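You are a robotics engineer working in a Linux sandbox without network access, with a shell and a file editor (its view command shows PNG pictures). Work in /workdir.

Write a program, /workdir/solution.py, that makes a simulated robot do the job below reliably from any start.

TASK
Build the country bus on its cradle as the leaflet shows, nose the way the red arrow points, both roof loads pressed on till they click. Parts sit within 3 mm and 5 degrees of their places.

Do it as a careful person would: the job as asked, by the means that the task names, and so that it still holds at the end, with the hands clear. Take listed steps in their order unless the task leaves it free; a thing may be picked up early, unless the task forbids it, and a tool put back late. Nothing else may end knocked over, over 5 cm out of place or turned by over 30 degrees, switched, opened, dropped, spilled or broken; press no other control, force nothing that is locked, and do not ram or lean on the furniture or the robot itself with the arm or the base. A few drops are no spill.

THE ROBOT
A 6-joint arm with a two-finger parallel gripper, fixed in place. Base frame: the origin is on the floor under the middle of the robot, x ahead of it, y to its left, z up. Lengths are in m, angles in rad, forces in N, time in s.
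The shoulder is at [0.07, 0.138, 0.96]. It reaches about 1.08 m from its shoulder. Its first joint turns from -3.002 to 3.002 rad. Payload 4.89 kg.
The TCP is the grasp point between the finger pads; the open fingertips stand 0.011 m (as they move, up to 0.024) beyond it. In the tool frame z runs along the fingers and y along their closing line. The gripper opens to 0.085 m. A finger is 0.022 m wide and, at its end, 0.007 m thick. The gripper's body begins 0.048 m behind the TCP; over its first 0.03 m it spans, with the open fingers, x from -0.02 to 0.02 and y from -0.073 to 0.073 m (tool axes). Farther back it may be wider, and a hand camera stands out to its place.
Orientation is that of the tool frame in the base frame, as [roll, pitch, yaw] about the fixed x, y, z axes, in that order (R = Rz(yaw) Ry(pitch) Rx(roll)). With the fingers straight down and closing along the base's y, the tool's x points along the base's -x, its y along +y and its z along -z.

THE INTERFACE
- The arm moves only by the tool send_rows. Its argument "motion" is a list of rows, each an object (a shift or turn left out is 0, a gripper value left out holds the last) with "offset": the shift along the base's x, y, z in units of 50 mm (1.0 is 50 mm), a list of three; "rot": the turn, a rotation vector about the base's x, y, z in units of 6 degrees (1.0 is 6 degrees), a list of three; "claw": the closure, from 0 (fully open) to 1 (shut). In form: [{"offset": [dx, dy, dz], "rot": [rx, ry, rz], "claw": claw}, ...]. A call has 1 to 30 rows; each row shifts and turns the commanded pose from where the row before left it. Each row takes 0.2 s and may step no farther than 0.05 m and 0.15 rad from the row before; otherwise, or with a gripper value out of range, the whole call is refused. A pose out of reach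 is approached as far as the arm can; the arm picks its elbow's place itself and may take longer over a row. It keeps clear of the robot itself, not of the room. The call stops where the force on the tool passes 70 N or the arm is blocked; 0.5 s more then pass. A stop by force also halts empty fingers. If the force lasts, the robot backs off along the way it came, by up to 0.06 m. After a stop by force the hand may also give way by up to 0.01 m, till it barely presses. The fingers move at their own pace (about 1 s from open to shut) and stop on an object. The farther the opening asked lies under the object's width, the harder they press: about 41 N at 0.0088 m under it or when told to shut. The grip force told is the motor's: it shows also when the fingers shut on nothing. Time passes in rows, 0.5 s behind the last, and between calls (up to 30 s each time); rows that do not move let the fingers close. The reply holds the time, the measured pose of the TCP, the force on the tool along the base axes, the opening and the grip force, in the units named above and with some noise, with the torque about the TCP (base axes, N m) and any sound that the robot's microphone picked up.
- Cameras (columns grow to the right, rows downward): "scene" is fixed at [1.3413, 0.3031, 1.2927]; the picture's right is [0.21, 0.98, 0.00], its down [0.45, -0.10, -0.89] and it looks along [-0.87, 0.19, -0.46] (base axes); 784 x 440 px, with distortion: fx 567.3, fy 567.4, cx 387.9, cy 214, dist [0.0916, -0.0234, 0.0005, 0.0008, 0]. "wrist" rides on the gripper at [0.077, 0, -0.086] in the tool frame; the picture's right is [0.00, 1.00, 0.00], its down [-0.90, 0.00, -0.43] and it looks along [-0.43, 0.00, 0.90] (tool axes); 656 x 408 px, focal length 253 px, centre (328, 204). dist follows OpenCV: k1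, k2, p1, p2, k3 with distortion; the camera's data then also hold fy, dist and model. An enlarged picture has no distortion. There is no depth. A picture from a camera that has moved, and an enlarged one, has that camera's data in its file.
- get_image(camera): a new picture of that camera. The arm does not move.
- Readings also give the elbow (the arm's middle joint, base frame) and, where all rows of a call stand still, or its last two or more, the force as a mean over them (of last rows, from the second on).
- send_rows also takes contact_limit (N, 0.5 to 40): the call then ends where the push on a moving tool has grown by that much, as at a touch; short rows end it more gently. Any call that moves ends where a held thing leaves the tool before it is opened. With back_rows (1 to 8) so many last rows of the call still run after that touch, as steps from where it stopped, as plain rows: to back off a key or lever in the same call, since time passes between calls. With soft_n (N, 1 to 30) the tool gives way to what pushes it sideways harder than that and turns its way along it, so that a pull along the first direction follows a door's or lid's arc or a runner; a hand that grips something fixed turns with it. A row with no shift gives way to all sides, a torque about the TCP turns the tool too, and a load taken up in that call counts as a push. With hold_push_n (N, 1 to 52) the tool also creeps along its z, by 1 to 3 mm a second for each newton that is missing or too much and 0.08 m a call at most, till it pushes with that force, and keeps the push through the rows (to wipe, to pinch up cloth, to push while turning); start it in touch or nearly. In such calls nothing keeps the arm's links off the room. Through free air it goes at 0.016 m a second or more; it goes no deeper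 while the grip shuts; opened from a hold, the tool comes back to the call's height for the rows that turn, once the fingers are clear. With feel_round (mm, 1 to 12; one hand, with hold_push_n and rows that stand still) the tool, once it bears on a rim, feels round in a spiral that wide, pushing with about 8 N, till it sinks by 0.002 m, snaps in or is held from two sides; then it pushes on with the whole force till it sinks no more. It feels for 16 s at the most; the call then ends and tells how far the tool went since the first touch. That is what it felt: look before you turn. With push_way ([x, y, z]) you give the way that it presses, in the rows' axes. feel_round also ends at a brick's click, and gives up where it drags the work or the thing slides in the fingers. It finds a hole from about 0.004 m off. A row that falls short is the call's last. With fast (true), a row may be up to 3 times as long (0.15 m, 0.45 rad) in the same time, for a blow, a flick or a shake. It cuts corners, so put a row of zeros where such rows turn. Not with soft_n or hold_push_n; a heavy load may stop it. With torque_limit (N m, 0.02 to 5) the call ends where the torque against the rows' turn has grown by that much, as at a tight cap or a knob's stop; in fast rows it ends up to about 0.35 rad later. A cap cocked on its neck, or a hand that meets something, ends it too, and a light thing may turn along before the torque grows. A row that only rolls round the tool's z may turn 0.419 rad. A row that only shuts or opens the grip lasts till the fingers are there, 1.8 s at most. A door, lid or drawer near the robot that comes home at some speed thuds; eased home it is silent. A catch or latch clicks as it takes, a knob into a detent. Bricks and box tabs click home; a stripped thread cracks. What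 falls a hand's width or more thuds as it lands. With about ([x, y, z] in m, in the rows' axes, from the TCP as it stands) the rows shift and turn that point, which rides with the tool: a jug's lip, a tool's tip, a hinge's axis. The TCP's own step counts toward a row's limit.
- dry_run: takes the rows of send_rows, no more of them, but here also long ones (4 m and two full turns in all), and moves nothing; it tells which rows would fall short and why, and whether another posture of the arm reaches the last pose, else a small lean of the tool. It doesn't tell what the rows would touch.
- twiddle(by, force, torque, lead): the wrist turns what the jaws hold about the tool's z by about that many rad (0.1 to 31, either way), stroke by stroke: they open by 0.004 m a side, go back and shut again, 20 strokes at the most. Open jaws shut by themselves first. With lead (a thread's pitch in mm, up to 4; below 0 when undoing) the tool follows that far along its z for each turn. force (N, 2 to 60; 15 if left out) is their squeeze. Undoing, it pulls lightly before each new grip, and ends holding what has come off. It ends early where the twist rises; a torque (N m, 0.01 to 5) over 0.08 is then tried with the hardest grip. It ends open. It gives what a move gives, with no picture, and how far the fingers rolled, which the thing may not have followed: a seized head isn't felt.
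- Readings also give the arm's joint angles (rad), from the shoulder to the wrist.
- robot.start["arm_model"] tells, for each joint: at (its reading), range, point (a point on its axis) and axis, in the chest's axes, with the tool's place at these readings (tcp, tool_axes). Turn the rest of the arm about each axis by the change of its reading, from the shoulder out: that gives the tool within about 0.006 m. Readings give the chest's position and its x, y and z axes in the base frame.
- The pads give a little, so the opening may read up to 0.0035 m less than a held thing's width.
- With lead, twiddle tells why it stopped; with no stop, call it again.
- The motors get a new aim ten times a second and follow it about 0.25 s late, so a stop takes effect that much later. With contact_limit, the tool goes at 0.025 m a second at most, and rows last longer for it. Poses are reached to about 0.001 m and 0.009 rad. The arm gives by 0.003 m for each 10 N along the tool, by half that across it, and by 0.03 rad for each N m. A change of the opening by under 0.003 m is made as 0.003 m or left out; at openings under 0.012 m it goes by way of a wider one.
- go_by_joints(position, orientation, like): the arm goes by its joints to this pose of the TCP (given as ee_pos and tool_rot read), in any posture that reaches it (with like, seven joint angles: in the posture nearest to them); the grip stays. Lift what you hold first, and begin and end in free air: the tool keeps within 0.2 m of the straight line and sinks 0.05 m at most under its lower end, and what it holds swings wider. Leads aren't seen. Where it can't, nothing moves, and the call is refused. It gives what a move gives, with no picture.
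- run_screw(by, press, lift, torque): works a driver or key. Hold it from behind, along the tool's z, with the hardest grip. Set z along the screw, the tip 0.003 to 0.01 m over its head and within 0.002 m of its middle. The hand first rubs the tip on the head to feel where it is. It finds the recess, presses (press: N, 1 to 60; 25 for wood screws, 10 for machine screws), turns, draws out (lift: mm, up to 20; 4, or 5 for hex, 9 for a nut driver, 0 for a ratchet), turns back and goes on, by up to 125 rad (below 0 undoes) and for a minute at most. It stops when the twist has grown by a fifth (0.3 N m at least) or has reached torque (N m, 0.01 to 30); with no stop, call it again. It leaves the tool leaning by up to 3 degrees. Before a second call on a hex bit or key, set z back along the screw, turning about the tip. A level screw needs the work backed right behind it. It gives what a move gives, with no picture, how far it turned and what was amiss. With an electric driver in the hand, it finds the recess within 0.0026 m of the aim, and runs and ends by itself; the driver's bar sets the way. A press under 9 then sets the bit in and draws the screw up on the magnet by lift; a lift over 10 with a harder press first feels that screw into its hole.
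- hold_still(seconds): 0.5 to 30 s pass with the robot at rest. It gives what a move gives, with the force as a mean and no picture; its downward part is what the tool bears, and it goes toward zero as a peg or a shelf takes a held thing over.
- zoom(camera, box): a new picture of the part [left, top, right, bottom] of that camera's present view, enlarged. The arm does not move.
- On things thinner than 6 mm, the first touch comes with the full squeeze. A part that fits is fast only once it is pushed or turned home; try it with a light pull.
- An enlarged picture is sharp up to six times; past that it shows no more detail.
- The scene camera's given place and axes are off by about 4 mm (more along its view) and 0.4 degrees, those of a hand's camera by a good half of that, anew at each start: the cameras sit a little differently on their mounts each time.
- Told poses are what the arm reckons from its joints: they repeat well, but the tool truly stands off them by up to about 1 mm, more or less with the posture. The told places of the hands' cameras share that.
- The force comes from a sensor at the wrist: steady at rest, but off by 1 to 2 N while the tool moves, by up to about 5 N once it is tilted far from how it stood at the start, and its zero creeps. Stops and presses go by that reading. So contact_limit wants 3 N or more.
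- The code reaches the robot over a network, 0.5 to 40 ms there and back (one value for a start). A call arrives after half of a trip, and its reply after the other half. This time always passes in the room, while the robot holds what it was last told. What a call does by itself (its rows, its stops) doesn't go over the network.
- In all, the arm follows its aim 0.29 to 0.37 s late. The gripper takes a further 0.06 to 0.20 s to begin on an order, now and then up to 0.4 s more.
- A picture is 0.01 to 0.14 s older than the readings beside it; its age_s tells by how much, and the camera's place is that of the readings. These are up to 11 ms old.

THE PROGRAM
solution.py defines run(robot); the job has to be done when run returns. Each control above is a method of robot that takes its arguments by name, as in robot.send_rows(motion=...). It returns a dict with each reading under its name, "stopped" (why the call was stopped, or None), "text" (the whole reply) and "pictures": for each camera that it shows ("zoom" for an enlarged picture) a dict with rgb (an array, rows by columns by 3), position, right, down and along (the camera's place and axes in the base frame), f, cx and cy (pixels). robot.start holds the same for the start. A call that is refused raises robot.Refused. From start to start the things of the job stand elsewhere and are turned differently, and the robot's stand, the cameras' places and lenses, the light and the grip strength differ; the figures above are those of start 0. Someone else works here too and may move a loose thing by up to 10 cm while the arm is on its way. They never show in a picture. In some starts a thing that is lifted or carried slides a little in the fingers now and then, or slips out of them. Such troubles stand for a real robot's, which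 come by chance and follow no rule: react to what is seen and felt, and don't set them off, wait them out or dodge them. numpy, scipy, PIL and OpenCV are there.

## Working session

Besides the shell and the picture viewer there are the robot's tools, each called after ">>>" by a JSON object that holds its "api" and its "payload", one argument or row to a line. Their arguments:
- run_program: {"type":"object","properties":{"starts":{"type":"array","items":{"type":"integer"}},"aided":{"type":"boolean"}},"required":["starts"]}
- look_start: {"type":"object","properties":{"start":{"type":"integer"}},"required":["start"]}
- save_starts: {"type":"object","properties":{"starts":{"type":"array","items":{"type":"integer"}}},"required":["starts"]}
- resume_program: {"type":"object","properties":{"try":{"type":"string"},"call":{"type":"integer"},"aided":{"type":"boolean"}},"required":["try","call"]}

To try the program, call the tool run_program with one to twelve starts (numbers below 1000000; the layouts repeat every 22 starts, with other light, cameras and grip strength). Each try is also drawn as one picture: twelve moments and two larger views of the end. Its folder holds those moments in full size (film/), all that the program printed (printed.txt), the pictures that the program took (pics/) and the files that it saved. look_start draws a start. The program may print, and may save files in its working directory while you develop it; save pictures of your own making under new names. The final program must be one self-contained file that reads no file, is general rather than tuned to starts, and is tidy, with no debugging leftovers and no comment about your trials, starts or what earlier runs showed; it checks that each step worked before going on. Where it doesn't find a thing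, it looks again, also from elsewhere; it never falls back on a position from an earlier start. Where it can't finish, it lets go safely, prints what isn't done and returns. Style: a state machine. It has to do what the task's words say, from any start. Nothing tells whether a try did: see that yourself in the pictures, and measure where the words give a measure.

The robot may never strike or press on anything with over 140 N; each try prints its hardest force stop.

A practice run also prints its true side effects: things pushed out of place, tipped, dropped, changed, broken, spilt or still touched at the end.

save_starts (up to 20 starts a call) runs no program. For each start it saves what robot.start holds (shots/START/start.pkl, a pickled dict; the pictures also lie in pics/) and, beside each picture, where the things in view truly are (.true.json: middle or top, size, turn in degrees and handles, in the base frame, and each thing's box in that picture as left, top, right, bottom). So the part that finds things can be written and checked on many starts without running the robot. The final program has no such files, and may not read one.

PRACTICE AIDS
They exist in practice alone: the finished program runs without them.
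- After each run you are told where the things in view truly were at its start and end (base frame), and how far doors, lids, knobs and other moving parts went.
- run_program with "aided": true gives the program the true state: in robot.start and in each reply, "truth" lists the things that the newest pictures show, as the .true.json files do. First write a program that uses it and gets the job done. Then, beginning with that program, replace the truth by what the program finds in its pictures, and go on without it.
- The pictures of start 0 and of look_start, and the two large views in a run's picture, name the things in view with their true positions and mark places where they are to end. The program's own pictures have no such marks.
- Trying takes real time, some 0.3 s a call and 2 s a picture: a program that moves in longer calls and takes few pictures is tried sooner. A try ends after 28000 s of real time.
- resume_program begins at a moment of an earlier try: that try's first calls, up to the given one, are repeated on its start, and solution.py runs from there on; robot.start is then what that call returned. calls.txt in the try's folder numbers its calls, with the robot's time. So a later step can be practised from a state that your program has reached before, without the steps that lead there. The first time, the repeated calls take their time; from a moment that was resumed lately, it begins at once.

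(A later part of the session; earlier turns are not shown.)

```bash
cd /workdir && cat src/35_finder.py; sed -n 1,120p src/80_job.py
```

```text
# ---------------------------------------------------------------- recognising things

# The spans of hue (degrees), saturation and value that each paint shows beside the table's grey.
PAINTS = {
    "red": ((-1, 9), (0.38, 1), (0.2, 9)),
    "orange": ((15, 21.3), (0.38, 1), (0.2, 9)),
    "wood": ((24, 30), (0.36, 0.75), (0.15, 9)),
    "tan": ((26.5, 34), (0.24, 0.5), (0.2, 9)),
    "yellow": ((33, 46), (0.42, 1), (0.2, 9)),
    "green": ((70, 150), (0.16, 0.7), (0.12, 9)),
    "blue": ((215, 232), (0.26, 1), (0.12, 9)),
    "cream": ((28, 50), (0.1, 0.36), (0.35, 9)),
    "silver": (None, (-1, 0.13), (0.4, 9)),
    "mirrored wood": ((18, 38), (0.05, 0.25), (0.4, 1.15)),
    "table": (None, (-1, 0.04), (0.6, 1.2)),
}


def within(values, span, soft):
    return np.clip(1 + np.minimum(values - span[0], span[1] - values) / soft, 0, 1)


def likeness(tints, colour):
    """How well the pixels' tints fit a paint, from 0 to 1."""
    hue, saturation, value = np.moveaxis(tints, -1, 0)
    if colour == "any":
        return np.ones_like(value)
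    if colour == "black":
        return within(value, (-1, 0.5), 0.25) * within(saturation * value, (-1, 0.08), 0.07)
    hues, saturations, values = PAINTS[colour]
    like = within(saturation, saturations, 0.02 + 0.2 * abs(saturations[0]) if hues else 0.06) * within(value, values, 0.15)
    if colour == "silver":
        return np.maximum(like, 0.85 * likeness(tints, "mirrored wood"))
    return like * within((hue + 60) % 360 - 60, hues, 2.5 + 0.8 / np.maximum(value, 0.1)) if hues else like


def explained(picture, bodies):
    """How far each pixel is accounted for by the hand or by one of the bodies."""
    share = np.zeros(picture.rgb.shape[:2], np.float32)
    for body in bodies:
        for colour in set(body.model.colours) - {"any"}:
            where = picture.silhouette([s for s in body.model.solids + body.model.marks if s.colour == colour], body.T)
            share[where] = np.maximum(share[where], likeness(picture.tints()[where], colour))
    share = cv2.morphologyEx(share, cv2.MORPH_CLOSE, np.ones((5, 5), np.uint8))
    for hand in picture.shot.hand:
        share[picture.silhouette(hand.model.solids, hand.T)] = 1
    return share


def leads(picture, kind, free, level):
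    """Places over the level where the picture has an unexplained patch of the kind's colours, lone patches first."""
    tints, model, found = picture.tints(), kind.model, []
    level += 15 * MM
    pixel = picture.project(picture.on_level(picture.centre, level))[1] / picture.f
    sigma = 0.5 * model.radius / pixel
    shrink = max(1, int(sigma / 4))
    for rank, colour in enumerate(kind.keys):
        like = likeness(tints, colour)
        if colour == "silver":
            value = (100 * tints[..., 2]).clip(0, 255).astype(np.uint8)
            like = like * within(np.abs(value - cv2.medianBlur(value, 21).astype(np.float32)), (30, 999), 18)
        small = cv2.resize((like * free).astype(np.float32), None, fx=1 / shrink, fy=1 / shrink, interpolation=cv2.INTER_AREA)
        density, around = (cv2.GaussianBlur(small, (0, 0), width * sigma / shrink) for width in (1, 3))
        expected = model.area * (model.skin_colours == colour).mean() / 5 / (3 * np.pi * (sigma * pixel) ** 2)
        peaks = (density >= ndimage.maximum_filter(density, 2 * int(sigma / shrink) + 1)) & (density > 0.12 * expected)
        for v, u in np.argwhere(peaks):
            oddness = abs(np.log(density[v, u] / expected)) + rank
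            if oddness < 2.5:
                place = picture.on_level(np.array([u + 0.5, v + 0.5]) * shrink, level)
                found.append((oddness + 1.5 * around[v, u] / density[v, u], place))
    return [place for _, place in sorted(found, key=lambda lead: lead[0])]


def facing_skin(picture, body, others, most):
    """Some of the body's skin points that the picture shows: points, colours and seen areas."""
    model = body.model
    facing = (unit(apply(inverse(body.T), picture.camera()[:3, 3]) - model.skin) * model.skin_normals).sum(1)
    which = np.flatnonzero(facing > 0.15)
    every = max(1.0, len(which) / most)
    which = which[np.argsort(which * 0.618034 % 1)[:most]]
    points = apply(body.T, model.skin[which])
    seen = in_sight(picture, points, [body] + [b for b in others if b is not body])
    return points[seen], model.skin_colours[which[seen]], facing[which[seen]] * every * (1.5 * model.step) ** 2


def colour_support(pictures, body, others, expected=False):
    """How well the pictures show the body's colours, and the share of its skin that they see.

    Silver mirrors what is near it, so on a body that is expected to be there it may take any colour.
    """
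    right, total = np.zeros((2, len(body.model.colours)))
    for picture in pictures:
        points, colours, areas = facing_skin(picture, body, others, 600)
        pixels = picture.project(points)[0].astype(int)
        tints = picture.tints()[pixels[:, 1], pixels[:, 0]]
        for k, colour in enumerate(body.model.colours):
            if colour != "any":
                least = 0.75 if expected and colour == "silver" else 0.0
                right[k] += likeness(tints[colours == colour], colour).clip(least) @ areas[colours == colour]
                total[k] += areas[colours == colour].sum()
    weights = (total + 20 * MM ** 2) ** -0.3
    return float(right @ weights / (total @ weights + 1e-12)), total.sum() / body.model.area


def quality(pictures, body, others, expected=False):
    """How well the pictures bear the body out, from 0 to 1, by its edges, its colours and its room."""
    colours, seen = colour_support(pictures, body, others, expected)
    if seen < 1 / 60:
        return 0.0
    clash = max((body.share_in(other) for other in others if other is not body), default=0.0)
    return edge_support(pictures, body, others) * colours * np.interp(clash - 0.15 * expected, [0.03, 0.07, 0.4], [1, 0.6, 0])


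class Scanner:
    """Slides a kind's outline and colours over a coarse copy of a picture."""
    SLANTS, EDGE_WORTH = 8, 3 * MM

    def __init__(self, picture, kind, place, others):
        self.kind, self.pixel = kind, max(0.9 * MM, kind.model.radius / 60)
        self.full, self.others = picture, others
        fine = picture.project(place)[1] / picture.f
        self.picture = picture.reduced(max(1.0, self.pixel / fine))
        self.pixel = max(self.pixel, fine)
        tints, free = self.picture.tints(), 1 - explained(self.picture, others)
        plain = likeness(tints, "table")
        layers = []
        for colour in kind.model.colours:
            like = likeness(tints, colour)
            layers.append(free * (like * (2 - plain) - 1) - 0.2 * (1 - free))
        gx, gy = self.picture.slopes()
        for angle in np.arange(self.SLANTS) * np.pi / self.SLANTS:
            c, s = np.cos(angle), np.sin(angle)
            response = np.maximum(np.linalg.norm(gx * c + gy * s, axis=2) - np.linalg.norm(gy * c - gx * s, axis=2), 0)
            layers.append(cv2.GaussianBlur(response ** 2 / (response ** 2 + 0.03 ** 2), (0, 0), 0.8) * 2 - 0.5)
        self.pad = int(kind.model.radius / self.pixel) + 30
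        self.layers = np.pad(np.array(layers, np.float32), [(0, 0), (self.pad,) * 2, (self.pad,) * 2])

    def template(self, body):
        picture = self.picture
        points, colours, areas = facing_skin(picture, body, (), 130)
        edges, normals, rim = visible_edges(picture, body, (), 150)
        slants = np.round(np.arctan2(normals[:, 1], normals[:, 0]) / np.pi * self.SLANTS).astype(int) % self.SLANTS
        length = max(1.0, len(body.model.edge_rows) / 2 / 150) * body.model.step
        pixels, depth = picture.project(np.vstack([points, edges]))
        return (pixels, np.r_[np.searchsorted(body.model.colours, colours), len(body.model.colours) + slants],
                np.r_[areas, np.where(rim, 1.0, 0.5) * length * self.EDGE_WORTH] / depth ** 2)

    def slide(self, T, reach, stride):
        """The best score of the pose within reach on its level, and the pose that has it."""
        body = Body(self.kind, T)
        pixels, layers, weights = self.template(body)
        steps = np.arange(-(reach / self.pixel // stride), reach / self.pixel // stride + 1).astype(int) * stride
        shifts = np.array(list(itertools.product(steps, steps)))
        _, height, width = self.layers.shape
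        at = np.floor(pixels).astype(int) + self.pad
        spots = (layers * height * width + at @ [1, width])[:, None] + shifts @ [1, width]
        scores = weights @ self.layers.take(spots, mode="clip")
        middle = body.middle()
        there = self.picture.on_level(self.picture.project(middle)[0] + shifts[np.argmax(scores)], middle[2])
        return scores.max(), shifted(T, there - middle)

    def search(self, poses, reach, step, keep=4):
        """The best few distinct poses near the given ones, which are a step of yaw apart."""
        stride = 2 if reach < 14 * self.pixel else 3
        best = []
        for _, T in sorted((self.slide(T, reach, stride) for T in poses), key=lambda item: -item[0]):
            if all(apart(self.kind, T, other)[1] > min(2.5 * step, 37 * DEG) for other in best):
                best.append(T)
            if len(best) == 2 * keep:
                break
        finer = [max((self.slide(spun(self.kind, T, share * step), 3.1 * self.pixel, 1)
                      for share in (-0.5, -0.25, 0, 0.25, 0.5)), key=lambda item: item[0]) for T in best]
        return sorted(finer, key=lambda item: -item[0])[:keep]

    def climb(self, best):
        """Turns a scored pose every way and moves it along the sight, in ever finer steps, while its score grows."""
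        for step in np.repeat([12, 6, 3, 1.5], 2) * DEG:
            for move in range(4):
                T = best[1]
                sight = apply(T, self.kind.model.centre) - self.picture.camera()[:3, 3]
                tries = [spun(self.kind, T, s, T[:3, move]) if move < 3 else shifted(T, 0.3 * s * sight) for s in (-step, step)]
                best = max([best] + [self.slide(T, 5.1 * self.pixel, 1) for T in tries], key=lambda item: item[0])
        return best

    def bodies(self, found, give):
        """The better of the scored poses as bodies that are fitted to the full picture."""
        bodies = [Body(self.kind, T) for score, T in found if score > max(0.0, 0.7 * found[0][0])]
        for body in bodies:
            fit([self.full], {body: give}, others=self.others, reach=2 * self.pixel)
            body.quality = quality([self.full], body, self.others)
        return bodies


def spun(kind, T, angle, axis=Z):
    """The pose turned about an axis through the thing's middle."""
    middle = apply(T, kind.model.centre)
    return pose(middle) @ pose(R=turn(axis * angle)) @ pose(-middle) @ T


def apart(kind, A, B):
    """The distance and the angle between two poses of a thing, its symmetries aside."""
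    A = kind.twin_near(A, B)
    return norm(apply(A, kind.model.centre) - apply(B, kind.model.centre)), norm(difference(A, B)[3:])


def resting_poses(kind, place, level, step, rests=None):
    """The kind in each of its rests and at each step of yaw, with its middle over the place."""
    for rest in rests or kind.rests:
        middle = apply(rest, kind.model.centre) * [1, 1, 0]
        T = shifted(rest, np.r_[place[:2], level] - middle)
        for angle in np.arange(0, 2 * np.pi - 1e-6, step):
            if angle and apart(kind, spun(kind, T, angle), T)[1] < 0.4 * step:
                break
            yield spun(kind, T, angle)


def tipping_axes(T):
    """Four level axes, along and across a thing that lies at T."""
    along = unit(T[:3, np.argmin(np.abs(T[2, :3]))] * [1, 1, 0])
    return [along, -along, np.cross(Z, along), np.cross(along, Z)]


def tipped(kind, T, angle, axis):
    """The thing tipped up out of its rest T, on one of its edges."""
    before, T = apply(T, kind.model.corners), spun(kind, T, angle, axis)
    after = apply(T, kind.model.corners)
    low = np.argmin(after[:, 2])
    return shifted(T, np.r_[before[low, :2], before[:, 2].min()] - after[low])


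def leaning_poses(kind, rest, place, level):
    """The kind tipped out of that rest in all directions, with its middle over the place."""
    for flat in resting_poses(kind, place, level, 30 * DEG, [rest]):
        for axis, angle in itertools.product(tipping_axes(flat), (20, 40)):
            T = tipped(kind, flat, angle * DEG, axis)
            if apart(kind, T, flat)[1] > 10 * DEG:
                yield shifted(T, (place - apply(T, kind.model.centre)) * [1, 1, 0])


def brinks(kind, rest):
    """Poses on an edge from which the thing falls into that rest, each with the height of the fall."""
    weight = kind.model.skin.mean(0)
    for axis in tipping_axes(rest):
        poses = [tipped(kind, rest, angle * DEG, axis) for angle in range(0, 91, 5)]
        heights = np.array([apply(T, weight)[2] for T in poses])
        steepest = np.argmax(np.r_[np.diff(heights), 0] <= 0.02 * MM) - 2
        for k in {steepest, 2 * steepest // 3}:
            if k > 1:
                yield poses[k], heights[k] - heights[0]


FREE = leeway(4 * MM, 8 * DEG)
ON_LEVEL = leeway([4 * MM, 4 * MM, 0.4 * MM], [0.5 * DEG, 0.5 * DEG, 8 * DEG])


def recognise(picture, kind, place, levels, others, give=ON_LEVEL):
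    """Likely bodies of the kind that rest on one of the levels near the place."""
    step = (15 if kind.model.radius < 60 * MM else 7.5) * DEG
    scanner = Scanner(picture, kind, place, others)
    pixel = picture.project(place)[0]
    poses = [T for level in levels for T in resting_poses(kind, picture.on_level(pixel, level + 15 * MM), level, step)]
    found = scanner.search(poses, 8 * MM + 0.4 * kind.model.radius, step)
    return scanner.bodies(found, give)


def recognise_leaning(picture, kind, place, levels, others):
    """The like for a thing that leans on something."""
    scanner, pixel, found = Scanner(picture, kind, place, others), picture.project(place)[0], []
    levels = np.linspace(min(levels), max(levels), int(np.ptp(levels) / (35 * MM)) + 1)
    for rest in kind.rests:
        poses = [T for level in levels for T in leaning_poses(kind, rest, picture.on_level(pixel, level + 15 * MM), level)]
        found += map(scanner.climb, scanner.search(poses, 8 * MM + 0.4 * kind.model.radius, 30 * DEG, 3))
    return scanner.bodies(sorted(found, key=lambda item: -item[0])[:6], FREE)


# ---------------------------------------------------------------- the leaflet

@dataclass
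class Step:
    """A part's seat in its support's frame (mm), and the way out of it to where the part is free (mm).

    A part that clicks is pressed on at once, and one that hangs on a peg is nudged home if it stands proud.
    One that creeps out of its seat is pushed home last of all.
    """
    kind: Kind
    support: Kind
    at: tuple
    standoff: np.ndarray
    clicks: bool = False
    hangs: bool = False
    creeps: bool = False
    clicked: bool = False
    body: Body = None
    tries: int = 0
    nudges: int = 0


def leaflet():
    return [Step(CHASSIS, CRADLE, (0, 0, 26), 9 * Z),
            Step(WHEEL_SET, CHASSIS, (-68, 0, 10), 44 * Z),
            Step(WHEEL_SET, CHASSIS, (85, 0, 10), 44 * Z),
            Step(BUMPER, CHASSIS, (115, 0, 11.2), 21 * X, creeps=True),
            Step(BONNET, CHASSIS, (87.4, 0, 30.8), 10 * Z),
            Step(BODY, CHASSIS, (-31, 0, 30.8), 10 * Z),
            Step(BENCH, BODY, (-42, 0, 9.4), 24 * Z),
            Step(BENCH, BODY, (0, 0, 9.4), 24 * Z),
            Step(BENCH, BODY, (42, 0, 9.4), 24 * Z),
            Step(TAIL_BOARD, BODY, (-79, 0, 9.4), 24 * Z),
            Step(WINDSCREEN, BODY, (79, 0, 9.4), 24 * Z),
            Step(SPARE_WHEEL, TAIL_BOARD, (-12, 0, 28.1), -21 * X, hangs=True),
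            Step(ROOF, BODY, (0, 0, 72), 9 * Z),
            Step(SACK, ROOF, (-40, 0, 11.5), 13 * Z, clicks=True),
            Step(CHURN, ROOF, (30, 0, 11.5), 13 * Z, clicks=True)]


# ---------------------------------------------------------------- the job

MOST_TRIES, MOST_TROUBLES = 20, 80
SQUEEZE, STRADDLE, PLAY, TOUCH = 10 * MM, 18 * MM, 0.5 * MM, 5.0


@dataclass
class Hold:
    """What is in the fingers and where it is to go. The pose and the way down at the grip are in the tool frame."""
    gripped: np.ndarray
    down: np.ndarray
    width: float
    goal: Stance
    target: np.ndarray
    to_seat: bool
    fumbles: int = 0

    def __post_init__(self):
        self.in_hand = self.gripped

    def slides(self, tool):
        """The ways in which the part may have slid: down as it was picked up, and down as it is held now."""
        first, last = tool[:3, :3] @ self.down, -way_out(tool)
        return [unit(first + last)] if first @ last > np.cos(12 * DEG) else [first, unit(first + last), last]

    def tool(self, shift=np.zeros(3)):
        """The tool's pose that has the part at its target, or that far off it."""
        return shifted(self.target, shift) @ inverse(self.in_hand)


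class Job:
    """The state machine. Each state is a method that does one thing, checks it and returns the next state.

        locate > survey > find > plan > pick > carry > align > insert > release > verify > (press, nudge) ...
        ... accept > find, for each part, and then snug > review > finish

    A part that can't go to its seat in one grip is carried to the table, and find takes it up again.
    One that can't be gripped where it lies is freed by make_room or drag. Any mishap leads to recover:
    a check that fails, a call that is refused, or a picture that holds too little to compute with.
    """

    def __init__(self, robot):
        self.arm, self.steps, self.mishaps = Arm(robot), leaflet(), (Trouble, robot.Refused, ValueError)
        self.world = self.eyes = self.step = self.body = self.leg = self.hold = None
        self.troubles, self.failures, self.shaken = [], [], False

    def run(self):
        state = self.locate
        while state:
            try:
                state = state()
            except self.mishaps as trouble:
                print(f"{state.__name__}: {trouble}")
                self.troubles.append(state)
                state = self.recover if len(self.troubles) < MOST_TROUBLES else self.finish

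    # -------- what the states share

    def undone(self):
        return [step for step in self.steps if step.body is None or step.body not in self.world.built]

    def support(self, step):
        return next(body for body in self.world.bodies if body.kind is step.support)

    def seat(self, step):
        """The pose in which the leaflet has the step's part."""
        below = next((other for other in self.steps if other.kind is step.support), None)
        return (self.seat(below) if below else self.world.cradle.T) @ pose(np.array(step.at) * MM)

    def standoff(self, step):
        return self.world.cradle.T[:3, :3] @ step.standoff * MM

    def seated(self, step, T):
        distance, angle = apart(step.kind, T, self.seat(step))
        return distance < 5 * MM and angle < 12 * DEG if step.creeps else distance < 2.4 * MM and angle < 4 * DEG

    def proud(self):
        """How far the body stands out of its seat."""
```

```bash
cd /workdir && ls runs/033_start187/pics | head -50; head -40 runs/033_start187/log.txt | cut -c1-200; cat src/40_arm.py; cat tmp/lib.py
```

```text
000_scene.json
000_scene.png
000_wrist.json
000_wrist.png
002_scene.json
002_scene.png
008_wrist.json
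008_wrist.png
009_zoom.json
009_zoom.png
010_zoom.json
010_zoom.png
011_zoom.json
011_zoom.png
015_wrist.json
015_wrist.png
016_zoom.json
016_zoom.png
019_wrist.json
019_wrist.png
020_zoom.json
020_zoom.png
022_wrist.json
022_wrist.png
023_zoom.json
023_zoom.png
026_wrist.json
026_wrist.png
027_zoom.json
027_zoom.png
031_scene.json
031_scene.png
035_wrist.json
035_wrist.png
036_zoom.json
036_zoom.png
037_zoom.json
037_zoom.png
038_zoom.json
038_zoom.png
043_wrist.json
043_wrist.png
044_zoom.json
044_zoom.png
045_zoom.json
045_zoom.png
046_zoom.json
046_zoom.png
048_zoom.json
048_zoom.png
[  46.9 #22] calibrate TROUBLE the cradle is not clear in the pictures
[  46.9 #22] locate TROUBLE the cradle is not clear in the pictures
locate: the cradle is not clear in the pictures
[  46.9 #22] recover  -> locate cpu 0.0 
[  49.4 #23]    stop: None None F [0.1 0.5 0.5] w 0.0851 ['out of reach, approached as far as the arm can: row 7 (row 7: joint 3 at its end (1 is at the shoulder); short by 0.008 m and 0.0 rad)']
[  49.4 #23] locate TROUBLE the arm fell short
locate: the arm fell short
[  49.4 #23] recover  -> locate cpu 0.0 
[  50.3 #24]    stop: None None F [ 0.2 -0.2  0.4] w 0.0851 ['out of reach, approached as far as the arm can: row 1 (row 1: joint 3 at its end (1 is at the shoulder); short by 0.005 m and 0.0 rad)']
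[  50.3 #24] locate TROUBLE the arm fell short
locate: the arm fell short
[  50.3 #24] recover  -> locate cpu 0.0 
[ 102.7 #51]   mount [ 0.26  5.15 -7.68  0.05 -0.35  0.33] cradle [710.43 173.53 744.99] -45.3
[ 102.7 #51] locate  -> survey cpu 18.0 
[ 174.8 #162]   inspect churn True q 0.71 [649.75 -37.16 758.05] up [ 1.   -0.   -0.01] cpu 0.8
[ 192.4 #174]   mount [-0.5   2.09 -3.75  0.11 -0.08 -0.03] cradle [710.95 173.17 740.17] -44.84
[ 192.4 #174] survey  -> find cpu 26.3 cradle:0.81 body:0.77 bench:0.86 bench:0.79 bench:0.67 windscreen:0.77 spare wheel:0.65 rack:0.69 chassis:0.74 bonnet:0.85 tail board:0.80 wheel set:0.77 wheel s
[ 196.2 #177]   inspect chassis True q 0.69 [464.62 152.92 758.48] up [0.   0.01 1.  ] cpu 0.6
[ 196.2 #177] plan chassis -> pick cpu 0.4 w35 c0.0+0.0+0.0 lean 1>0 open 49 seat=True
[ 206.2 #183] pick chassis -> carry cpu 0.1 opening 34.7 of 35.0
[ 216.8 #187]   held q 0.63 [ 0.2  -0.49  0.15 -0.3  -0.3   0.1 ] slip [-0.02 -0.1  -0.09] cpu 0.7
[ 219.4 #190]   held q 0.64 [ 0.32 -0.41  0.1  -0.28 -0.31  0.06] slip [ 0.07 -0.08 -0.22] cpu 0.8
[ 222.1 #191]    stop: row 7: touch 5.0 F [0.4 0.9 0.6] w 0.0347 
[ 222.1 #191] insert chassis -> release cpu 0.0 [ 0.06 -0.12  0.03  0.21 -0.01 -0.04]
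[ 225.2 #195] verify chassis -> accept cpu 0.1 [ 0.09 -0.34  0.05  0.15  0.14  0.02] q 0.63
The chassis is in place.
[ 228.0 #198]   inspect wheel set True q 0.78 [635.68  63.85 759.82] up [ 1. -0. -0.] cpu 0.3
[ 228.0 #198] plan wheel set -> pick cpu 0.2 w58 c0.0+0.0+0.0 lean 0>0 open 72 seat=True
[ 245.6 #205] pick wheel set -> carry cpu 0.2 opening 58.0 of 58.0
[ 256.5 #209]   held q 0.78 [ 0.31  0.82  0.4  -0.09  0.   -0.04] slip [-0.15 -0.16 -0.13] cpu 0.3
[ 258.9 #212]   held q 0.77 [ 0.2   0.8   0.52 -0.08  0.   -0.05] slip [-0.2  -0.19 -0.13] cpu 0.3
[ 264.1 #213] insert wheel set -> release cpu 0.0 [ 0.03  0.24 -0.23  0.04 -0.   -0.02]
[ 267.4 #217] verify wheel set -> accept cpu 0.1 [ 0.    0.25 -0.1  -0.12 -0.   -0.01] q 0.74
The wheel set is in place.
[ 271.0 #220]   inspect wheel set True q 0.71 [402.43 186.81 759.95] up [1. 0. 0.] cpu 0.3
[ 271.0 #220] plan wheel set -> pick cpu 0.1 w58 c0.0+0.0+0.0 lean 0>0 open 72 seat=True
[ 284.3 #226] pick wheel set -> carry cpu 0.2 opening 58.0 of 58.0
[ 292.2 #230]   held q 0.75 [-0.28 -0.42  0.17 -0.07 -0.   -0.05] slip [ 0.14  0.01 -0.15] cpu 0.3
[ 294.6 #233]   held q 0.76 [-0.31 -0.46 -0.05 -0.09 -0.   -0.07] slip [ 0.12 -0.   -0.23] cpu 0.4
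[ 299.8 #234] insert wheel set -> release cpu 0.0 [-0.    0.48  0.32  0.33  0.4  -0.03]


# ---------------------------------------------------------------- the arm

DOWN = np.diag([-1.0, 1.0, -1.0])
JOINT_CAP = 25 * MM
ROW_SHIFT, ROW_TURN, MOST_ROWS = 50 * MM, 6 * DEG, 30


class Trouble(Exception):
    """A step did not go as it should; the job may try it again."""


class NoWay(Trouble):
    """There is no clear way to a pose, or the arm does not reach it; nothing has been touched."""


class Chain:
    """The arm's kinematics in its elbow-up posture, from the model in the first readings."""

    def __init__(self, start):
        model, chest = start["arm_model"], pose(start["chest position"], np.array(start["chest axes"]).T)
        real = [k for k, axis in enumerate(model["axis"]) if any(axis)]
        points = apply(chest, np.array(model["point"])[real])
        axes = np.array(model["axis"])[real] @ chest[:3, :3].T
        tool = pose(apply(chest, np.array(model["tcp"])), chest[:3, :3] @ np.array(model["tool_axes"]).T)
        wrist = points[4] + axes[4] * ((points[5] - points[4]) @ axes[4])
        self.base, self.ranges = points[0], np.array(model["range"])[real]
        self.side, self.elbow_side = (wrist - self.base) @ axes[1], (points[2] - self.base) @ axes[1]
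        self.upper, self.fore = (norm(np.cross(points[k + 1] - points[k], axes[1])) for k in (1, 2))
        self.wrist, self.flange = norm(wrist - points[4]), (tool[:3, 3] - wrist) @ tool[:3, 2]

    def solve(self, T):
        """For tool poses: the joint angles, their least distance from trouble, and the links' ends."""
        x, z = T[..., :3, 0], T[..., :3, 2]
        wrist = T[..., :3, 3] - self.flange * z
        away = np.maximum(np.linalg.norm((wrist - self.base)[..., :2], axis=-1), self.side)
        swing = np.arctan2(wrist[..., 1] - self.base[1], wrist[..., 0] - self.base[0]) - np.arcsin(self.side / away)
        out = np.stack([np.cos(swing), np.sin(swing), 0 * swing], -1)
        side = np.cross(Z, out)
        link = unit(np.cross(z, side))
        knuckle = wrist - self.wrist * link
        ahead, above = ((knuckle - self.base) * out).sum(-1), (knuckle - self.base)[..., 2]
        cosine = (ahead ** 2 + above ** 2 - self.upper ** 2 - self.fore ** 2) / (2 * self.upper * self.fore)
        bend = np.arccos(np.clip(cosine, -1, 1))
        lean = np.arctan2(ahead, above) - np.arctan2(self.fore * np.sin(bend), self.upper + self.fore * np.cos(bend))
        joints = np.stack([swing, lean, bend, lean + bend + np.arctan2(link[..., 2], (link * out).sum(-1)),
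                           np.arccos(np.clip((z * side).sum(-1), -1, 1)),
                           np.arctan2((np.cross(x, link) * z).sum(-1), -(link * x).sum(-1))], -1)
        slack = np.minimum(joints - self.ranges[:, 0], self.ranges[:, 1] - joints).min(-1)
        slack = np.minimum.reduce([slack, bend - 0.15, np.sin(joints[..., 4]) - 0.35, 4 * (away - 2 * self.side)])
        elbow = self.base + self.upper * (np.sin(lean)[..., None] * out + np.cos(lean)[..., None] * Z)
        fore_end = knuckle + (self.elbow_side - self.side) * side
        links = np.stack([elbow + self.elbow_side * side, fore_end, fore_end - JOINT_CAP * side, knuckle,
                          knuckle - JOINT_CAP * link, wrist, wrist - JOINT_CAP * z, wrist + 0.07 * z], -2)
        return joints, slack, links

    def reaches(self, T):
        return self.solve(T)[1] > 0.04

    def arc(self, A, B):
        """Poses from A to B round the robot's base, turning the way that the last joint allows."""
        def polar(T):
            at, tilt = T[:3, 3] - self.base, align(-Z, T[:3, 2])
            R = tilt.T @ T[:3, :3] @ DOWN
            return np.r_[np.hypot(*at[:2]), np.arctan2(at[1], at[0]), at[2], np.arctan2(R[1, 0], R[0, 0]), rotvec(tilt)]

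        def cartesian(v):
            at = self.base + [v[0] * np.cos(v[1]), v[0] * np.sin(v[1]), v[2]]
            return pose(at, turn(v[4:]) @ turn(Z * v[3]) @ DOWN)

        start, change = polar(A), polar(B) - polar(A)
        turned = np.diff(self.solve(np.array([A, B]))[0], axis=0)[0]
        change[3] += 2 * np.pi * np.round((turned[0] - turned[5] - change[3]) / (2 * np.pi))
        count = int(max(norm(change[:3]) / 0.03, norm(change[3:]) / 0.12)) + 1
        return [cartesian(start + change * (k + 1) / count) for k in range(count)]


def rows_through(start, path, pace, most_turn=0.13):
    """Rows that lead from the start through the path's poses, each at most pace long."""
    rows = []
    for here, there in zip([start] + list(path), path):
        delta = difference(there, here)
        count = int(max(norm(delta[:3]) / pace, norm(delta[3:]) / most_turn) - 1e-6) + 1
        row = {"offset": (delta[:3] / count / ROW_SHIFT).tolist()}
        if norm(delta[3:]) > 1e-5:
            row["rot"] = (delta[3:] / count / ROW_TURN).tolist()
        rows += [row] * count
    return rows


class Arm:
    """The robot's controls, with the readings of the latest reply."""

    def __init__(self, robot):
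        self.robot, self.chain = robot, Chain(robot.start)
        self.mount, self.cast, self.heard = np.eye(4), None, ""
        self.read(robot.start)

    def read(self, reply):
        self.T = pose(reply["ee_pos"], Rotation.from_euler("xyz", reply["tool_rot"]).as_matrix())
        self.opening = reply["grip_width"]
        self.stopped = reply["stopped"]
        self.heard += " " + str(reply.get("heard", ""))

    def send(self, rows, **options):
        """Runs the rows; tells whether they all ran."""
        aim = self.T[:3, 3]
        for first in range(0, len(rows), MOST_ROWS):
            batch = rows[first:first + MOST_ROWS]
            aim = aim + ROW_SHIFT * np.sum([row.get("offset", [0, 0, 0]) for row in batch], 0)
            self.read(self.robot.send_rows(motion=batch, **options))
            if self.stopped or norm(self.T[:3, 3] - aim) > 15 * MM:
                return False
        return True

    def follow(self, path, pace=0.045, opening=None, **options):
        """Moves through the poses and comes to rest; tells whether nothing stopped it."""
        rows = rows_through(self.T, path, pace) + [{}, {}]
        if opening is not None:
            rows[0] = dict(rows[0], claw=self.claw(opening))
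        return self.send(rows, **options)

    def go(self, path, **options):
        """Like follow, for a path that has to be free and in reach."""
        self.follow(path, **options)
        if self.stopped:
            raise Trouble(f"the arm stopped: {self.stopped}")
        if norm(difference(path[-1], self.T) * [1, 1, 1, 0.1, 0.1, 0.1]) > 5 * MM:
            raise NoWay("the arm fell short")

    def feel(self, T, limit, pace=5 * MM):
        """Moves slowly to the pose; tells whether it got there without touching anything."""
        return self.follow([T], pace, contact_limit=limit)

    def clicked(self):
        """Whether a click has been heard since this was last asked."""
        heard, self.heard = self.heard, ""
        return "snap" in heard or "click" in heard

    @staticmethod
    def claw(opening):
        return float(np.clip(1 - opening / FULL_OPENING, 0, 1))

    def set_opening(self, opening):
        self.send([{"claw": self.claw(opening)}, {}])

    def scene_picture(self):
        return Picture(self.robot.get_image(camera="scene")["pictures"]["scene"], Shot())

    def picture(self):
        shot = Shot(self.mount, [Body(HandShape.at(self.opening), self.T)], self.cast)
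        return Picture(self.robot.get_image(camera="wrist")["pictures"]["wrist"], shot)

    def enlarge(self, wide, points, margin):
        """The part of the hand's present picture that has the points in it, with a margin (m)."""
        pixels, depth = wide.project(points)
        pixels = pixels.clip(0, wide.size)
        span = np.ptp(pixels, axis=0) + 2 * margin * wide.f / np.median(depth)
        size = wide.size * np.clip((span / wide.size).max(), 1 / 6, 1)
        corner = np.clip((pixels.min(0) + pixels.max(0) - size) / 2, 0, wide.size - size)
        box = np.r_[corner, corner + size]
        picture = Picture(self.robot.zoom(camera="wrist", box=box.tolist())["pictures"]["zoom"], wide.shot)
        left, top, right, bottom = np.round(box).astype(int)
        picture.grey = wide.grey * picture.rgb.mean((0, 1)) / np.maximum(wide.rgb[top:bottom, left:right].mean((0, 1)), 1)
        return picture
import glob,sys,os,pickle,json,time
os.chdir('/workdir'); sys.path.insert(0,'/workdir/tmp')
for _f in sorted(glob.glob('/workdir/src/[0-9]*.py')): exec(compile(open(_f).read(),_f,'exec'))
np.set_printoptions(precision=3,suppress=True,linewidth=200)
NAMES={'bus chassis':CHASSIS,'wheel set':WHEEL_SET,'bus bumper':BUMPER,'bus bonnet':BONNET,'bus body':BODY,'bus bench':BENCH,'windscreen panel':WINDSCREEN,'tail board':TAIL_BOARD,'spare wheel':SPARE_WHEEL,'bus roof':ROOF,'toy milk churn':CHURN,'toy coffee sack':SACK}
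```

```bash
cd /workdir && sed -n 120,500p src/80_job.py
```

```text
        """How far the body stands out of its seat."""
        return (self.body.T - self.seat(self.step))[:3, 3] @ unit(self.standoff(self.step))

    def last_touch(self):
        """The next state for a body that is in its seat."""
        step = self.step
        if step.clicks and not step.clicked:
            return self.press
        return self.nudge if step.hangs and step.nudges < 3 and self.proud() > MM else self.accept

    def holds(self):
        return self.hold is not None and self.arm.opening > max(self.hold.width - 0.7 * SQUEEZE, 1.5 * MM)

    def check_hold(self):
        if not self.holds():
            raise Trouble(f"the {self.body.kind.name} has left the fingers")

    def poise_fingertips(self, way, opening=0.0):
        """Brings the fingertips before the body, to push it that way; returns the tool's pose at the touch."""
        arm, cloud = self.arm, self.body.cloud()
        front = cloud[cloud @ way < (cloud @ way).min() + 0.5 * MM]
        tool = fingertips_on(self.world.obstacles(self.body), arm.T, front.mean(0), way, opening)
        ready = shifted(tool, -15 * MM * way)
        over = hover(self.world.obstacles(), ready, Z, opening)
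        arm.go(transit(self.world.obstacles(), arm.T, over, max(opening, arm.opening)), opening=opening)
        arm.set_opening(opening)
        if not arm.feel(ready, TOUCH):
            raise Trouble(f"the fingertips met something on their way to the {self.body.kind.name}")
        return tool

    def push_in(self, step, length, limit, opening=0.0):
        """Pushes the body level toward its seat, by that length at most; returns how far the fingertips got."""
        arm, way = self.arm, -unit(self.standoff(step))
        tool = self.poise_fingertips(way, opening)
        arm.feel(shifted(tool, length * way), limit, 1.5 * MM)
        got, back = (arm.T - tool)[:3, 3] @ way, shifted(tool, -15 * MM * way)
        arm.go([back, hover(self.world.obstacles(), back, Z, opening)], pace=0.012)
        return got

    def stops(self, grips, on_edge=False):
        """Stances on free parts of the table, where the body can be left and taken anew."""
        kind, world, stops = self.body.kind, self.world, []
        for rank, spot in enumerate(world.free_spots(self.body, 2 if on_edge else 3)):
            obstacles = world.obstacles(self.body).near(np.r_[spot, 0])
            plan_view = cKDTree(obstacles.points[:, :2])
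            for T in resting_poses(kind, spot, world.table, 30 * DEG):
                footprint = apply(T, kind.model.cloud[::5])[:, :2]
                if plan_view.query(footprint)[0].min() < 6 * MM or world.within_table(footprint).min() < -40 * MM:
                    continue
                rest = Stance(grips, T, obstacles, 5 * MM * Z, 0.2 * rank + kind.wobble(T))
                stops.append(rest)
                for brink, fall in brinks(kind, T) if on_edge else ():
                    cost = rest.cost + kind.wobble(T) + 1.5 + fall / (15 * MM)
                    stops.append(Stance(grips, brink, obstacles, 5 * MM * Z, cost, rest))
        return [stop for stop in stops if np.isfinite(stop.best.min())]

    # -------- getting to know the table

    def locate(self):
        """Finds the cradle, which gives the table's height and the middle of the work."""
        self.world = World(self.arm.chain)
        self.eyes = Eyes(self.arm, self.world)
        self.world.cradle = self.eyes.locate_cradle()
        if self.world.cradle is None:
            print("The cradle is nowhere to be seen.")
            return self.finish
        self.world.add(self.world.cradle)
        self.eyes.calibrate(FROM_ABOVE)
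        return self.survey

    def survey(self):
        """Maps the table from high up; after that the arm may come down among the things."""
        self.eyes.survey()
        self.world.headroom = 0.0
        for kind in [RACK] + KIT:
            self.eyes.follow_hunches(kind)
        for kind in KIT:
            self.eyes.track_down(kind, everywhere=True)
        self.eyes.calibrate(0.24)
        self.world.built.append(self.world.cradle)
        self.world.seats = [Body(step.kind, self.seat(step)) for step in self.steps]
        return self.find

    # -------- one part

    def find(self):
        """Picks the leaflet's next step and takes a close look at a part for it."""
        world = self.world
        for kind in list(world.lost):
            self.eyes.track_down(kind, everywhere=self.shaken)
        if self.shaken:
            return self.review
        if not self.undone():
            return self.snug
        self.step = step = self.undone()[0]
        step.tries += 1
        if step.tries > MOST_TRIES:
            return self.finish
        if world.lacks(step.kind):
            self.eyes.track_down(step.kind, everywhere=True)
        loose = [body for body in world.loose() if body.kind is step.kind]
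        if not loose:
            print(f"The {step.kind.name} is nowhere to be seen.")
            return self.finish
        self.body = min(loose, key=lambda body: norm(body.middle() - self.seat(step)[:3, 3]))
        if not self.eyes.confirm(self.body):
            return self.find
        for body in self.eyes.missed():
            if body is not self.body:
                self.eyes.confirm(body)
        return self.last_touch() if self.seated(step, self.body.T) else self.plan

    def plan(self):
        """Chooses a grip that serves all the way to the seat, or else the first leg of a way by the table."""
        body, seat, standoff = self.body, self.seat(self.step), self.standoff(self.step)
        grips, obstacles = Grips.of(body.kind), self.world.obstacles(body)
        off = body.middle() - apply(seat, body.model.centre)
        half_in = norm(np.cross(off, unit(standoff))) < 4 * MM and norm(off) < norm(standoff)
        lift = standoff - off if half_in else np.zeros(3)
        start = Stance(grips, body.T, obstacles.near(body.middle()), lift).shun(self.failures)
        goal = Stance(grips, seat, obstacles.near(seat[:3, 3]), standoff).shun(self.failures)
        cost, self.leg = best_route(grips, start, [], goal)
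        for on_edge, bearable in ((False, REGRASP_COST + 2), (True, 3 * REGRASP_COST + 2)):
            if cost > bearable:
                cost, self.leg = best_route(grips, start, self.stops(grips, on_edge), goal)
        return self.pick if self.leg else self.make_room

    def make_room(self):
        """Plans to move a loose part that hems in the wanted one to a free spot."""
        wanted, tree = self.body, cKDTree(self.body.cloud())
        gaps = {body: tree.query(body.cloud())[0].min() for body in self.world.loose() if body is not wanted}
        for self.body in sorted(gaps, key=gaps.get):
            if gaps[self.body] < 40 * MM and self.eyes.inspect(self.body):
                grips = Grips.of(self.body.kind)
                start = Stance(grips, self.body.T, self.world.obstacles(self.body).near(self.body.middle()))
                for stop in sorted(self.stops(grips), key=lambda s: s.cost + (s.best + start.best + grips.costs).min())[:8]:
                    self.leg = best_route(grips, start, [], stop)[1]
                    if self.leg:
                        return self.pick
        self.body = wanted
        return self.drag

    def drag(self):
        """Draws the part a little way into the open, with the closed fingertips on its top."""
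        arm, body, obstacles = self.arm, self.body, self.world.obstacles(self.body)
        tool = self.poise_fingertips(-Z)
        shift = way_into_the_open(obstacles, tool, body.cloud(), 40 * MM)
        if arm.feel(shifted(tool, -25 * MM * Z), TOUCH, 2.5 * MM):
            raise Trouble(f"the fingertips did not meet the {body.kind.name}")
        start = arm.T
        arm.follow([shifted(start, -1.5 * MM * Z), shifted(start, shift - 1.5 * MM * Z)], 5 * MM, contact_limit=4 * TOUCH)
        body.T = shifted(body.T, (arm.T - start)[:3, 3] * [1, 1, 0])
        arm.go([shifted(arm.T, 30 * MM * Z)], pace=0.012)
        return self.find

    def pick(self):
        """Goes over the part, makes sure that it still lies there, and grips it."""
        arm, world, body = self.arm, self.world, self.body
        start, grip, goal = self.leg
        (tool, opening), width, planned = start.tool(grip), start.grips.widths[grip], body.T
        over = hover(world.obstacles(), tool, way_out(tool), opening)
        arm.go(transit(world.obstacles(), arm.T, over, max(opening, arm.opening)), opening=opening)
        picture = arm.enlarge(arm.picture(), body.cloud(), 12 * MM)
        now = Body(body.kind, planned)
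        fit([picture], {now: ON_LEVEL}, others=world.others(body), reach=2 * MM)
        distance, angle = apart(body.kind, now.T, planned)
        if distance > 3 * MM or angle > 5 * DEG or quality([picture], now, world.others(body), True) < 0.5 * body.quality:
            raise Trouble(f"the {body.kind.name} is not where it was")
        body.T, tool = now.T, now.T @ inverse(planned) @ tool
        if not arm.feel(tool, TOUCH) and norm(arm.T[:3, 3] - tool[:3, 3]) > 2 * MM:
            raise Trouble(f"the fingers met something on their way to the {body.kind.name}")
        arm.set_opening(width - SQUEEZE)
        if not max(width - 4 * MM, 2 * MM) < arm.opening < width + 2.5 * MM:
            arm.set_opening(opening)
            raise Trouble(f"the fingers did not close on the {body.kind.name}")
        gripped, down = inverse(arm.T) @ body.T, -way_out(arm.T) @ arm.T[:3, :3]
        to_seat = body.kind is self.step.kind and self.seated(self.step, goal.T)
        self.hold = Hold(gripped, down, width, goal, goal.tool(grip)[0] @ gripped, to_seat)
        self.step.clicked = False
        arm.go([shifted(arm.T, start.standoff if start.standoff.any() else 12 * MM * Z)], pace=5 * MM)
        return self.carry

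    def carry(self):
        """Takes the part to a pose just clear of its goal."""
        arm, hold, obstacles = self.arm, self.hold, self.world.obstacles(self.body)
        self.check_hold()
        load, standoff = Solid(apply(hold.in_hand, self.body.model.corners), ""), hold.goal.standoff
        over = hover(obstacles, hold.tool(standoff + 6 * MM * unit(standoff)), Z, hold.width, load)
        arm.go(transit(obstacles, arm.T, over, hold.width, load), pace=0.03)
        return self.align

    def align(self):
        """Measures the part in the hand against its goal, and lines it up at the standoff."""
        arm, body, hold = self.arm, self.body, self.hold
        for attempt in range(6):
            self.check_hold()
            body.T = arm.T @ hold.in_hand
            built = self.eyes.measure_held(body, arm.T @ hold.gripped, hold.slides(arm.T))
            if body.quality < DOUBTFUL:
                raise Trouble(f"the {body.kind.name} does not show in the fingers")
            hold.in_hand, hold.target = inverse(arm.T) @ body.T, body.kind.twin_near(hold.goal.T, body.T)
            support = self.support(self.step)
            if hold.to_seat and support in built:
                drift = (apply(built[support] @ inverse(support.T), hold.target[:3, 3]) - hold.target[:3, 3]) * [1, 1, 0]
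                hold.target = shifted(hold.target, unit(drift) * max(0.0, norm(drift) - PLAY))
            if not arm.chain.reaches(hold.tool()) or hold.goal.obstacles.gap(hold.tool(), hold.width) < -MM:
                return self.divert
            ready = hold.tool(hold.goal.standoff)
            distance, angle = apart(body.kind, shifted(hold.target, hold.goal.standoff), body.T)
            along = (ready - arm.T)[:3, 3] @ unit(hold.goal.standoff)
            slack = max(1.0, attempt / 2)
            if abs(along) < 3 * MM and distance < np.hypot(slack * MM, along) and angle < slack * 1.2 * DEG:
                return self.insert
            above = shifted(ready, Z * max(0.0, arm.T[2, 3] - ready[2, 3]))
            aside = angle > 5 * DEG or norm((ready - arm.T)[:2, 3]) > 8 * MM
            if not arm.feel(above if aside else ready, TOUCH):
                if self.holds() and not (hold.to_seat or aside):
                    return self.release
                raise Trouble(f"the {body.kind.name} was held up on its way down")
        raise Trouble(f"the {body.kind.name} can't be lined up")

    def insert(self):
        """Moves the part home by feel, and lets go only where it has come to its depth."""
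        arm, body, hold = self.arm, self.body, self.hold
        out = unit(hold.goal.standoff)
        arm.clicked()
        for limit, enough in ((TOUCH, 2 * MM if self.step.clicks else 1.2 * MM), (2 * TOUCH, 4 * MM)):
            arm.feel(hold.tool(-out * (2 * MM if out[2] > 0.5 else 0.8 * MM)), limit, 2.5 * MM)
            body.T = arm.T @ hold.in_hand
            if not (self.holds() and hold.to_seat) or (body.T - hold.target)[:3, 3] @ out < enough:
                return self.release
        self.shaken = True
        arm.follow([hold.tool(hold.goal.standoff)], 5 * MM)
        raise Trouble(f"the {body.kind.name} does not go in")

    def release(self):
        """Opens the fingers as far as there is room and takes the hand clear."""
        arm, hold, obstacles = self.arm, self.hold, self.world.obstacles(self.body)
        openings = openings_for(hold.width)
        opening = next((o for o in openings if obstacles.gap(arm.T, o) > 0.5 * MM), openings[-1])
        self.hold, way = None, way_out(arm.T)
        arm.set_opening(opening)
        arm.go([hover(self.world.obstacles(), shifted(arm.T, 30 * MM * way), way, opening)], pace=0.012)
        if hold.goal.sequel is not hold.goal:
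            self.body.T = hold.goal.sequel.T
        self.step.clicked = hold.to_seat and arm.clicked()
        return self.verify if hold.to_seat else self.find

    def verify(self):
        """Looks whether the part sits in its seat. If not, it is taken as loose again and the bus is looked over."""
        self.eyes.measure(self.body)
        if self.body.quality < DOUBTFUL or not self.seated(self.step, self.body.T):
            self.shaken = True
            return self.find
        return self.last_touch()

    def press(self):
        """Pushes a roof load down with the closed fingertips, harder each time, till it clicks."""
        arm, step, tool = self.arm, self.step, self.poise_fingertips(-Z)
        arm.clicked()
        for limit in (15, 28, 40):
            arm.feel(shifted(tool, -25 * MM * Z), limit, 2.5 * MM)
            step.clicked = arm.clicked()
            if step.clicked:
                break
        else:
            arm.send([{}] * 15, hold_push_n=52)
            step.clicked = arm.clicked()
        arm.go([shifted(tool, 30 * MM * Z)], pace=0.012)
        if not step.clicked:
            raise Trouble(f"the {self.body.kind.name} has not clicked")
        return self.verify

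    def nudge(self):
        """Slides a part home on its peg, with a fingertip on each side of the peg."""
        self.step.nudges += 1
        self.push_in(self.step, self.proud() + 1.5 * MM, 4.0, STRADDLE)
        self.body.T = self.seat(self.step)
        return self.find

    def accept(self):
        """Counts the part as built."""
        self.step.body, self.body.T = self.body, self.seat(self.step)
        self.world.built.append(self.body)
        self.failures.clear()
        print(f"The {self.body.kind.name} is in place.")
        return self.find

    # -------- trouble, and the end

    def recover(self):
        """Gets the hand clear and goes on from what it holds."""
        arm, hold = self.arm, self.hold
        if not self.world.built:
            return self.locate
        if self.holds():
            hold.fumbles += 1
            arm.follow([shifted(arm.T, 15 * MM * Z)], 5 * MM)
            return self.carry if hold.fumbles < 3 else self.divert if hold.fumbles < 6 else self.lower
        self.hold = None
        if hold is not None:
            self.body.T = arm.T @ hold.in_hand
            self.world.forget(self.body)
            self.shaken |= cKDTree(self.world.cradle.cloud()[:, :2]).query(self.body.middle()[:2])[0] < self.body.model.radius
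        elif self.troubles[-1] == self.pick:
            start, grip, _ = self.leg
            self.failures.append(start.tool(grip)[0])
        arm.follow([shifted(arm.T, 40 * MM * way_out(arm.T))], 0.01)
        return self.find

    def divert(self):
        """Chooses a place on the table for a part that can't go to its goal as it is held."""
        hold = self.hold
        self.failures.append(hold.tool())
        stops = self.stops(Grips.as_held(self.body.kind, hold.in_hand, hold.width))
        stop = min(stops, key=lambda stop: stop.settle(0) + stop.cost, default=None)
        if stop is None or np.isinf(stop.best[0]):
            return self.lower
        hold.goal, hold.target, hold.to_seat = stop, stop.tool(0)[0] @ hold.in_hand, False
        hold.fumbles += 1
        return self.carry if hold.fumbles < 8 else self.lower

    def lower(self):
        """As a last resort, lets the part down as it is held, over a free spot, till it touches."""
        arm, hold, world = self.arm, self.hold, self.world
        load = Solid(apply(hold.in_hand, self.body.model.corners), "")
        for spot in world.free_spots(self.body, 3):
            with contextlib.suppress(NoWay):
                low = pose(np.r_[spot, world.table], arm.T[:3, :3])
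                over = hover(world.obstacles(self.body), low, Z, hold.width, load)
                arm.follow(transit(world.obstacles(self.body), arm.T, over, hold.width, load), 0.03)
                break
        arm.feel(shifted(arm.T, Z * (world.table - arm.T[2, 3])), TOUCH)
        self.body.T, hold.to_seat = arm.T @ hold.in_hand, False
        hold.goal = hold.goal.sequel
        return self.release

    def snug(self):
        """Pushes what may have crept out of its seat home again, lightly, with the closed fingertips."""
        setbacks = self.troubles.count(self.snug)
        for step in self.steps:
            if step.creeps and setbacks < 3:
                self.body = step.body
                if not -2.5 * MM < self.push_in(step, 7 * MM, 4.0 + 3 * setbacks) < 6 * MM:
                    raise Trouble(f"the {step.kind.name} does not feel home")
        return self.review

    def review(self):
        """Looks the bus over. A part that looks amiss is taken as loose again if a close look agrees."""
        world, steps, self.shaken = self.world, {step.body: step for step in self.steps}, False
        for body, sight in self.eyes.look_over_bus():
            step = steps[body]
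            if sight.quality > DOUBTFUL + 0.05 and self.seated(step, sight.T):
                continue
            found = self.eyes.inspect(body)
            if found and not self.seated(step, body.T) and body.quality > min(SURE, sight.quality + 0.15):
                world.built.remove(body)
            elif not found and sight.quality < DOUBTFUL - 0.05:
                world.forget(body)
            else:
                body.T = self.seat(step)
        return self.find if self.undone() else self.finish

    def finish(self):
        """Lets go of anything that is still held, takes the hand clear and tells how the job stands."""
        with contextlib.suppress(*self.mishaps):
            if self.holds():
                self.lower()()
            self.arm.follow([shifted(self.arm.T, 60 * MM * Z)])
        undone = [step.kind.name for step in self.undone()]
        print("Not done: " + ", ".join(undone) if undone else "The bus is built.")


def run(robot):
    Job(robot).run()
```

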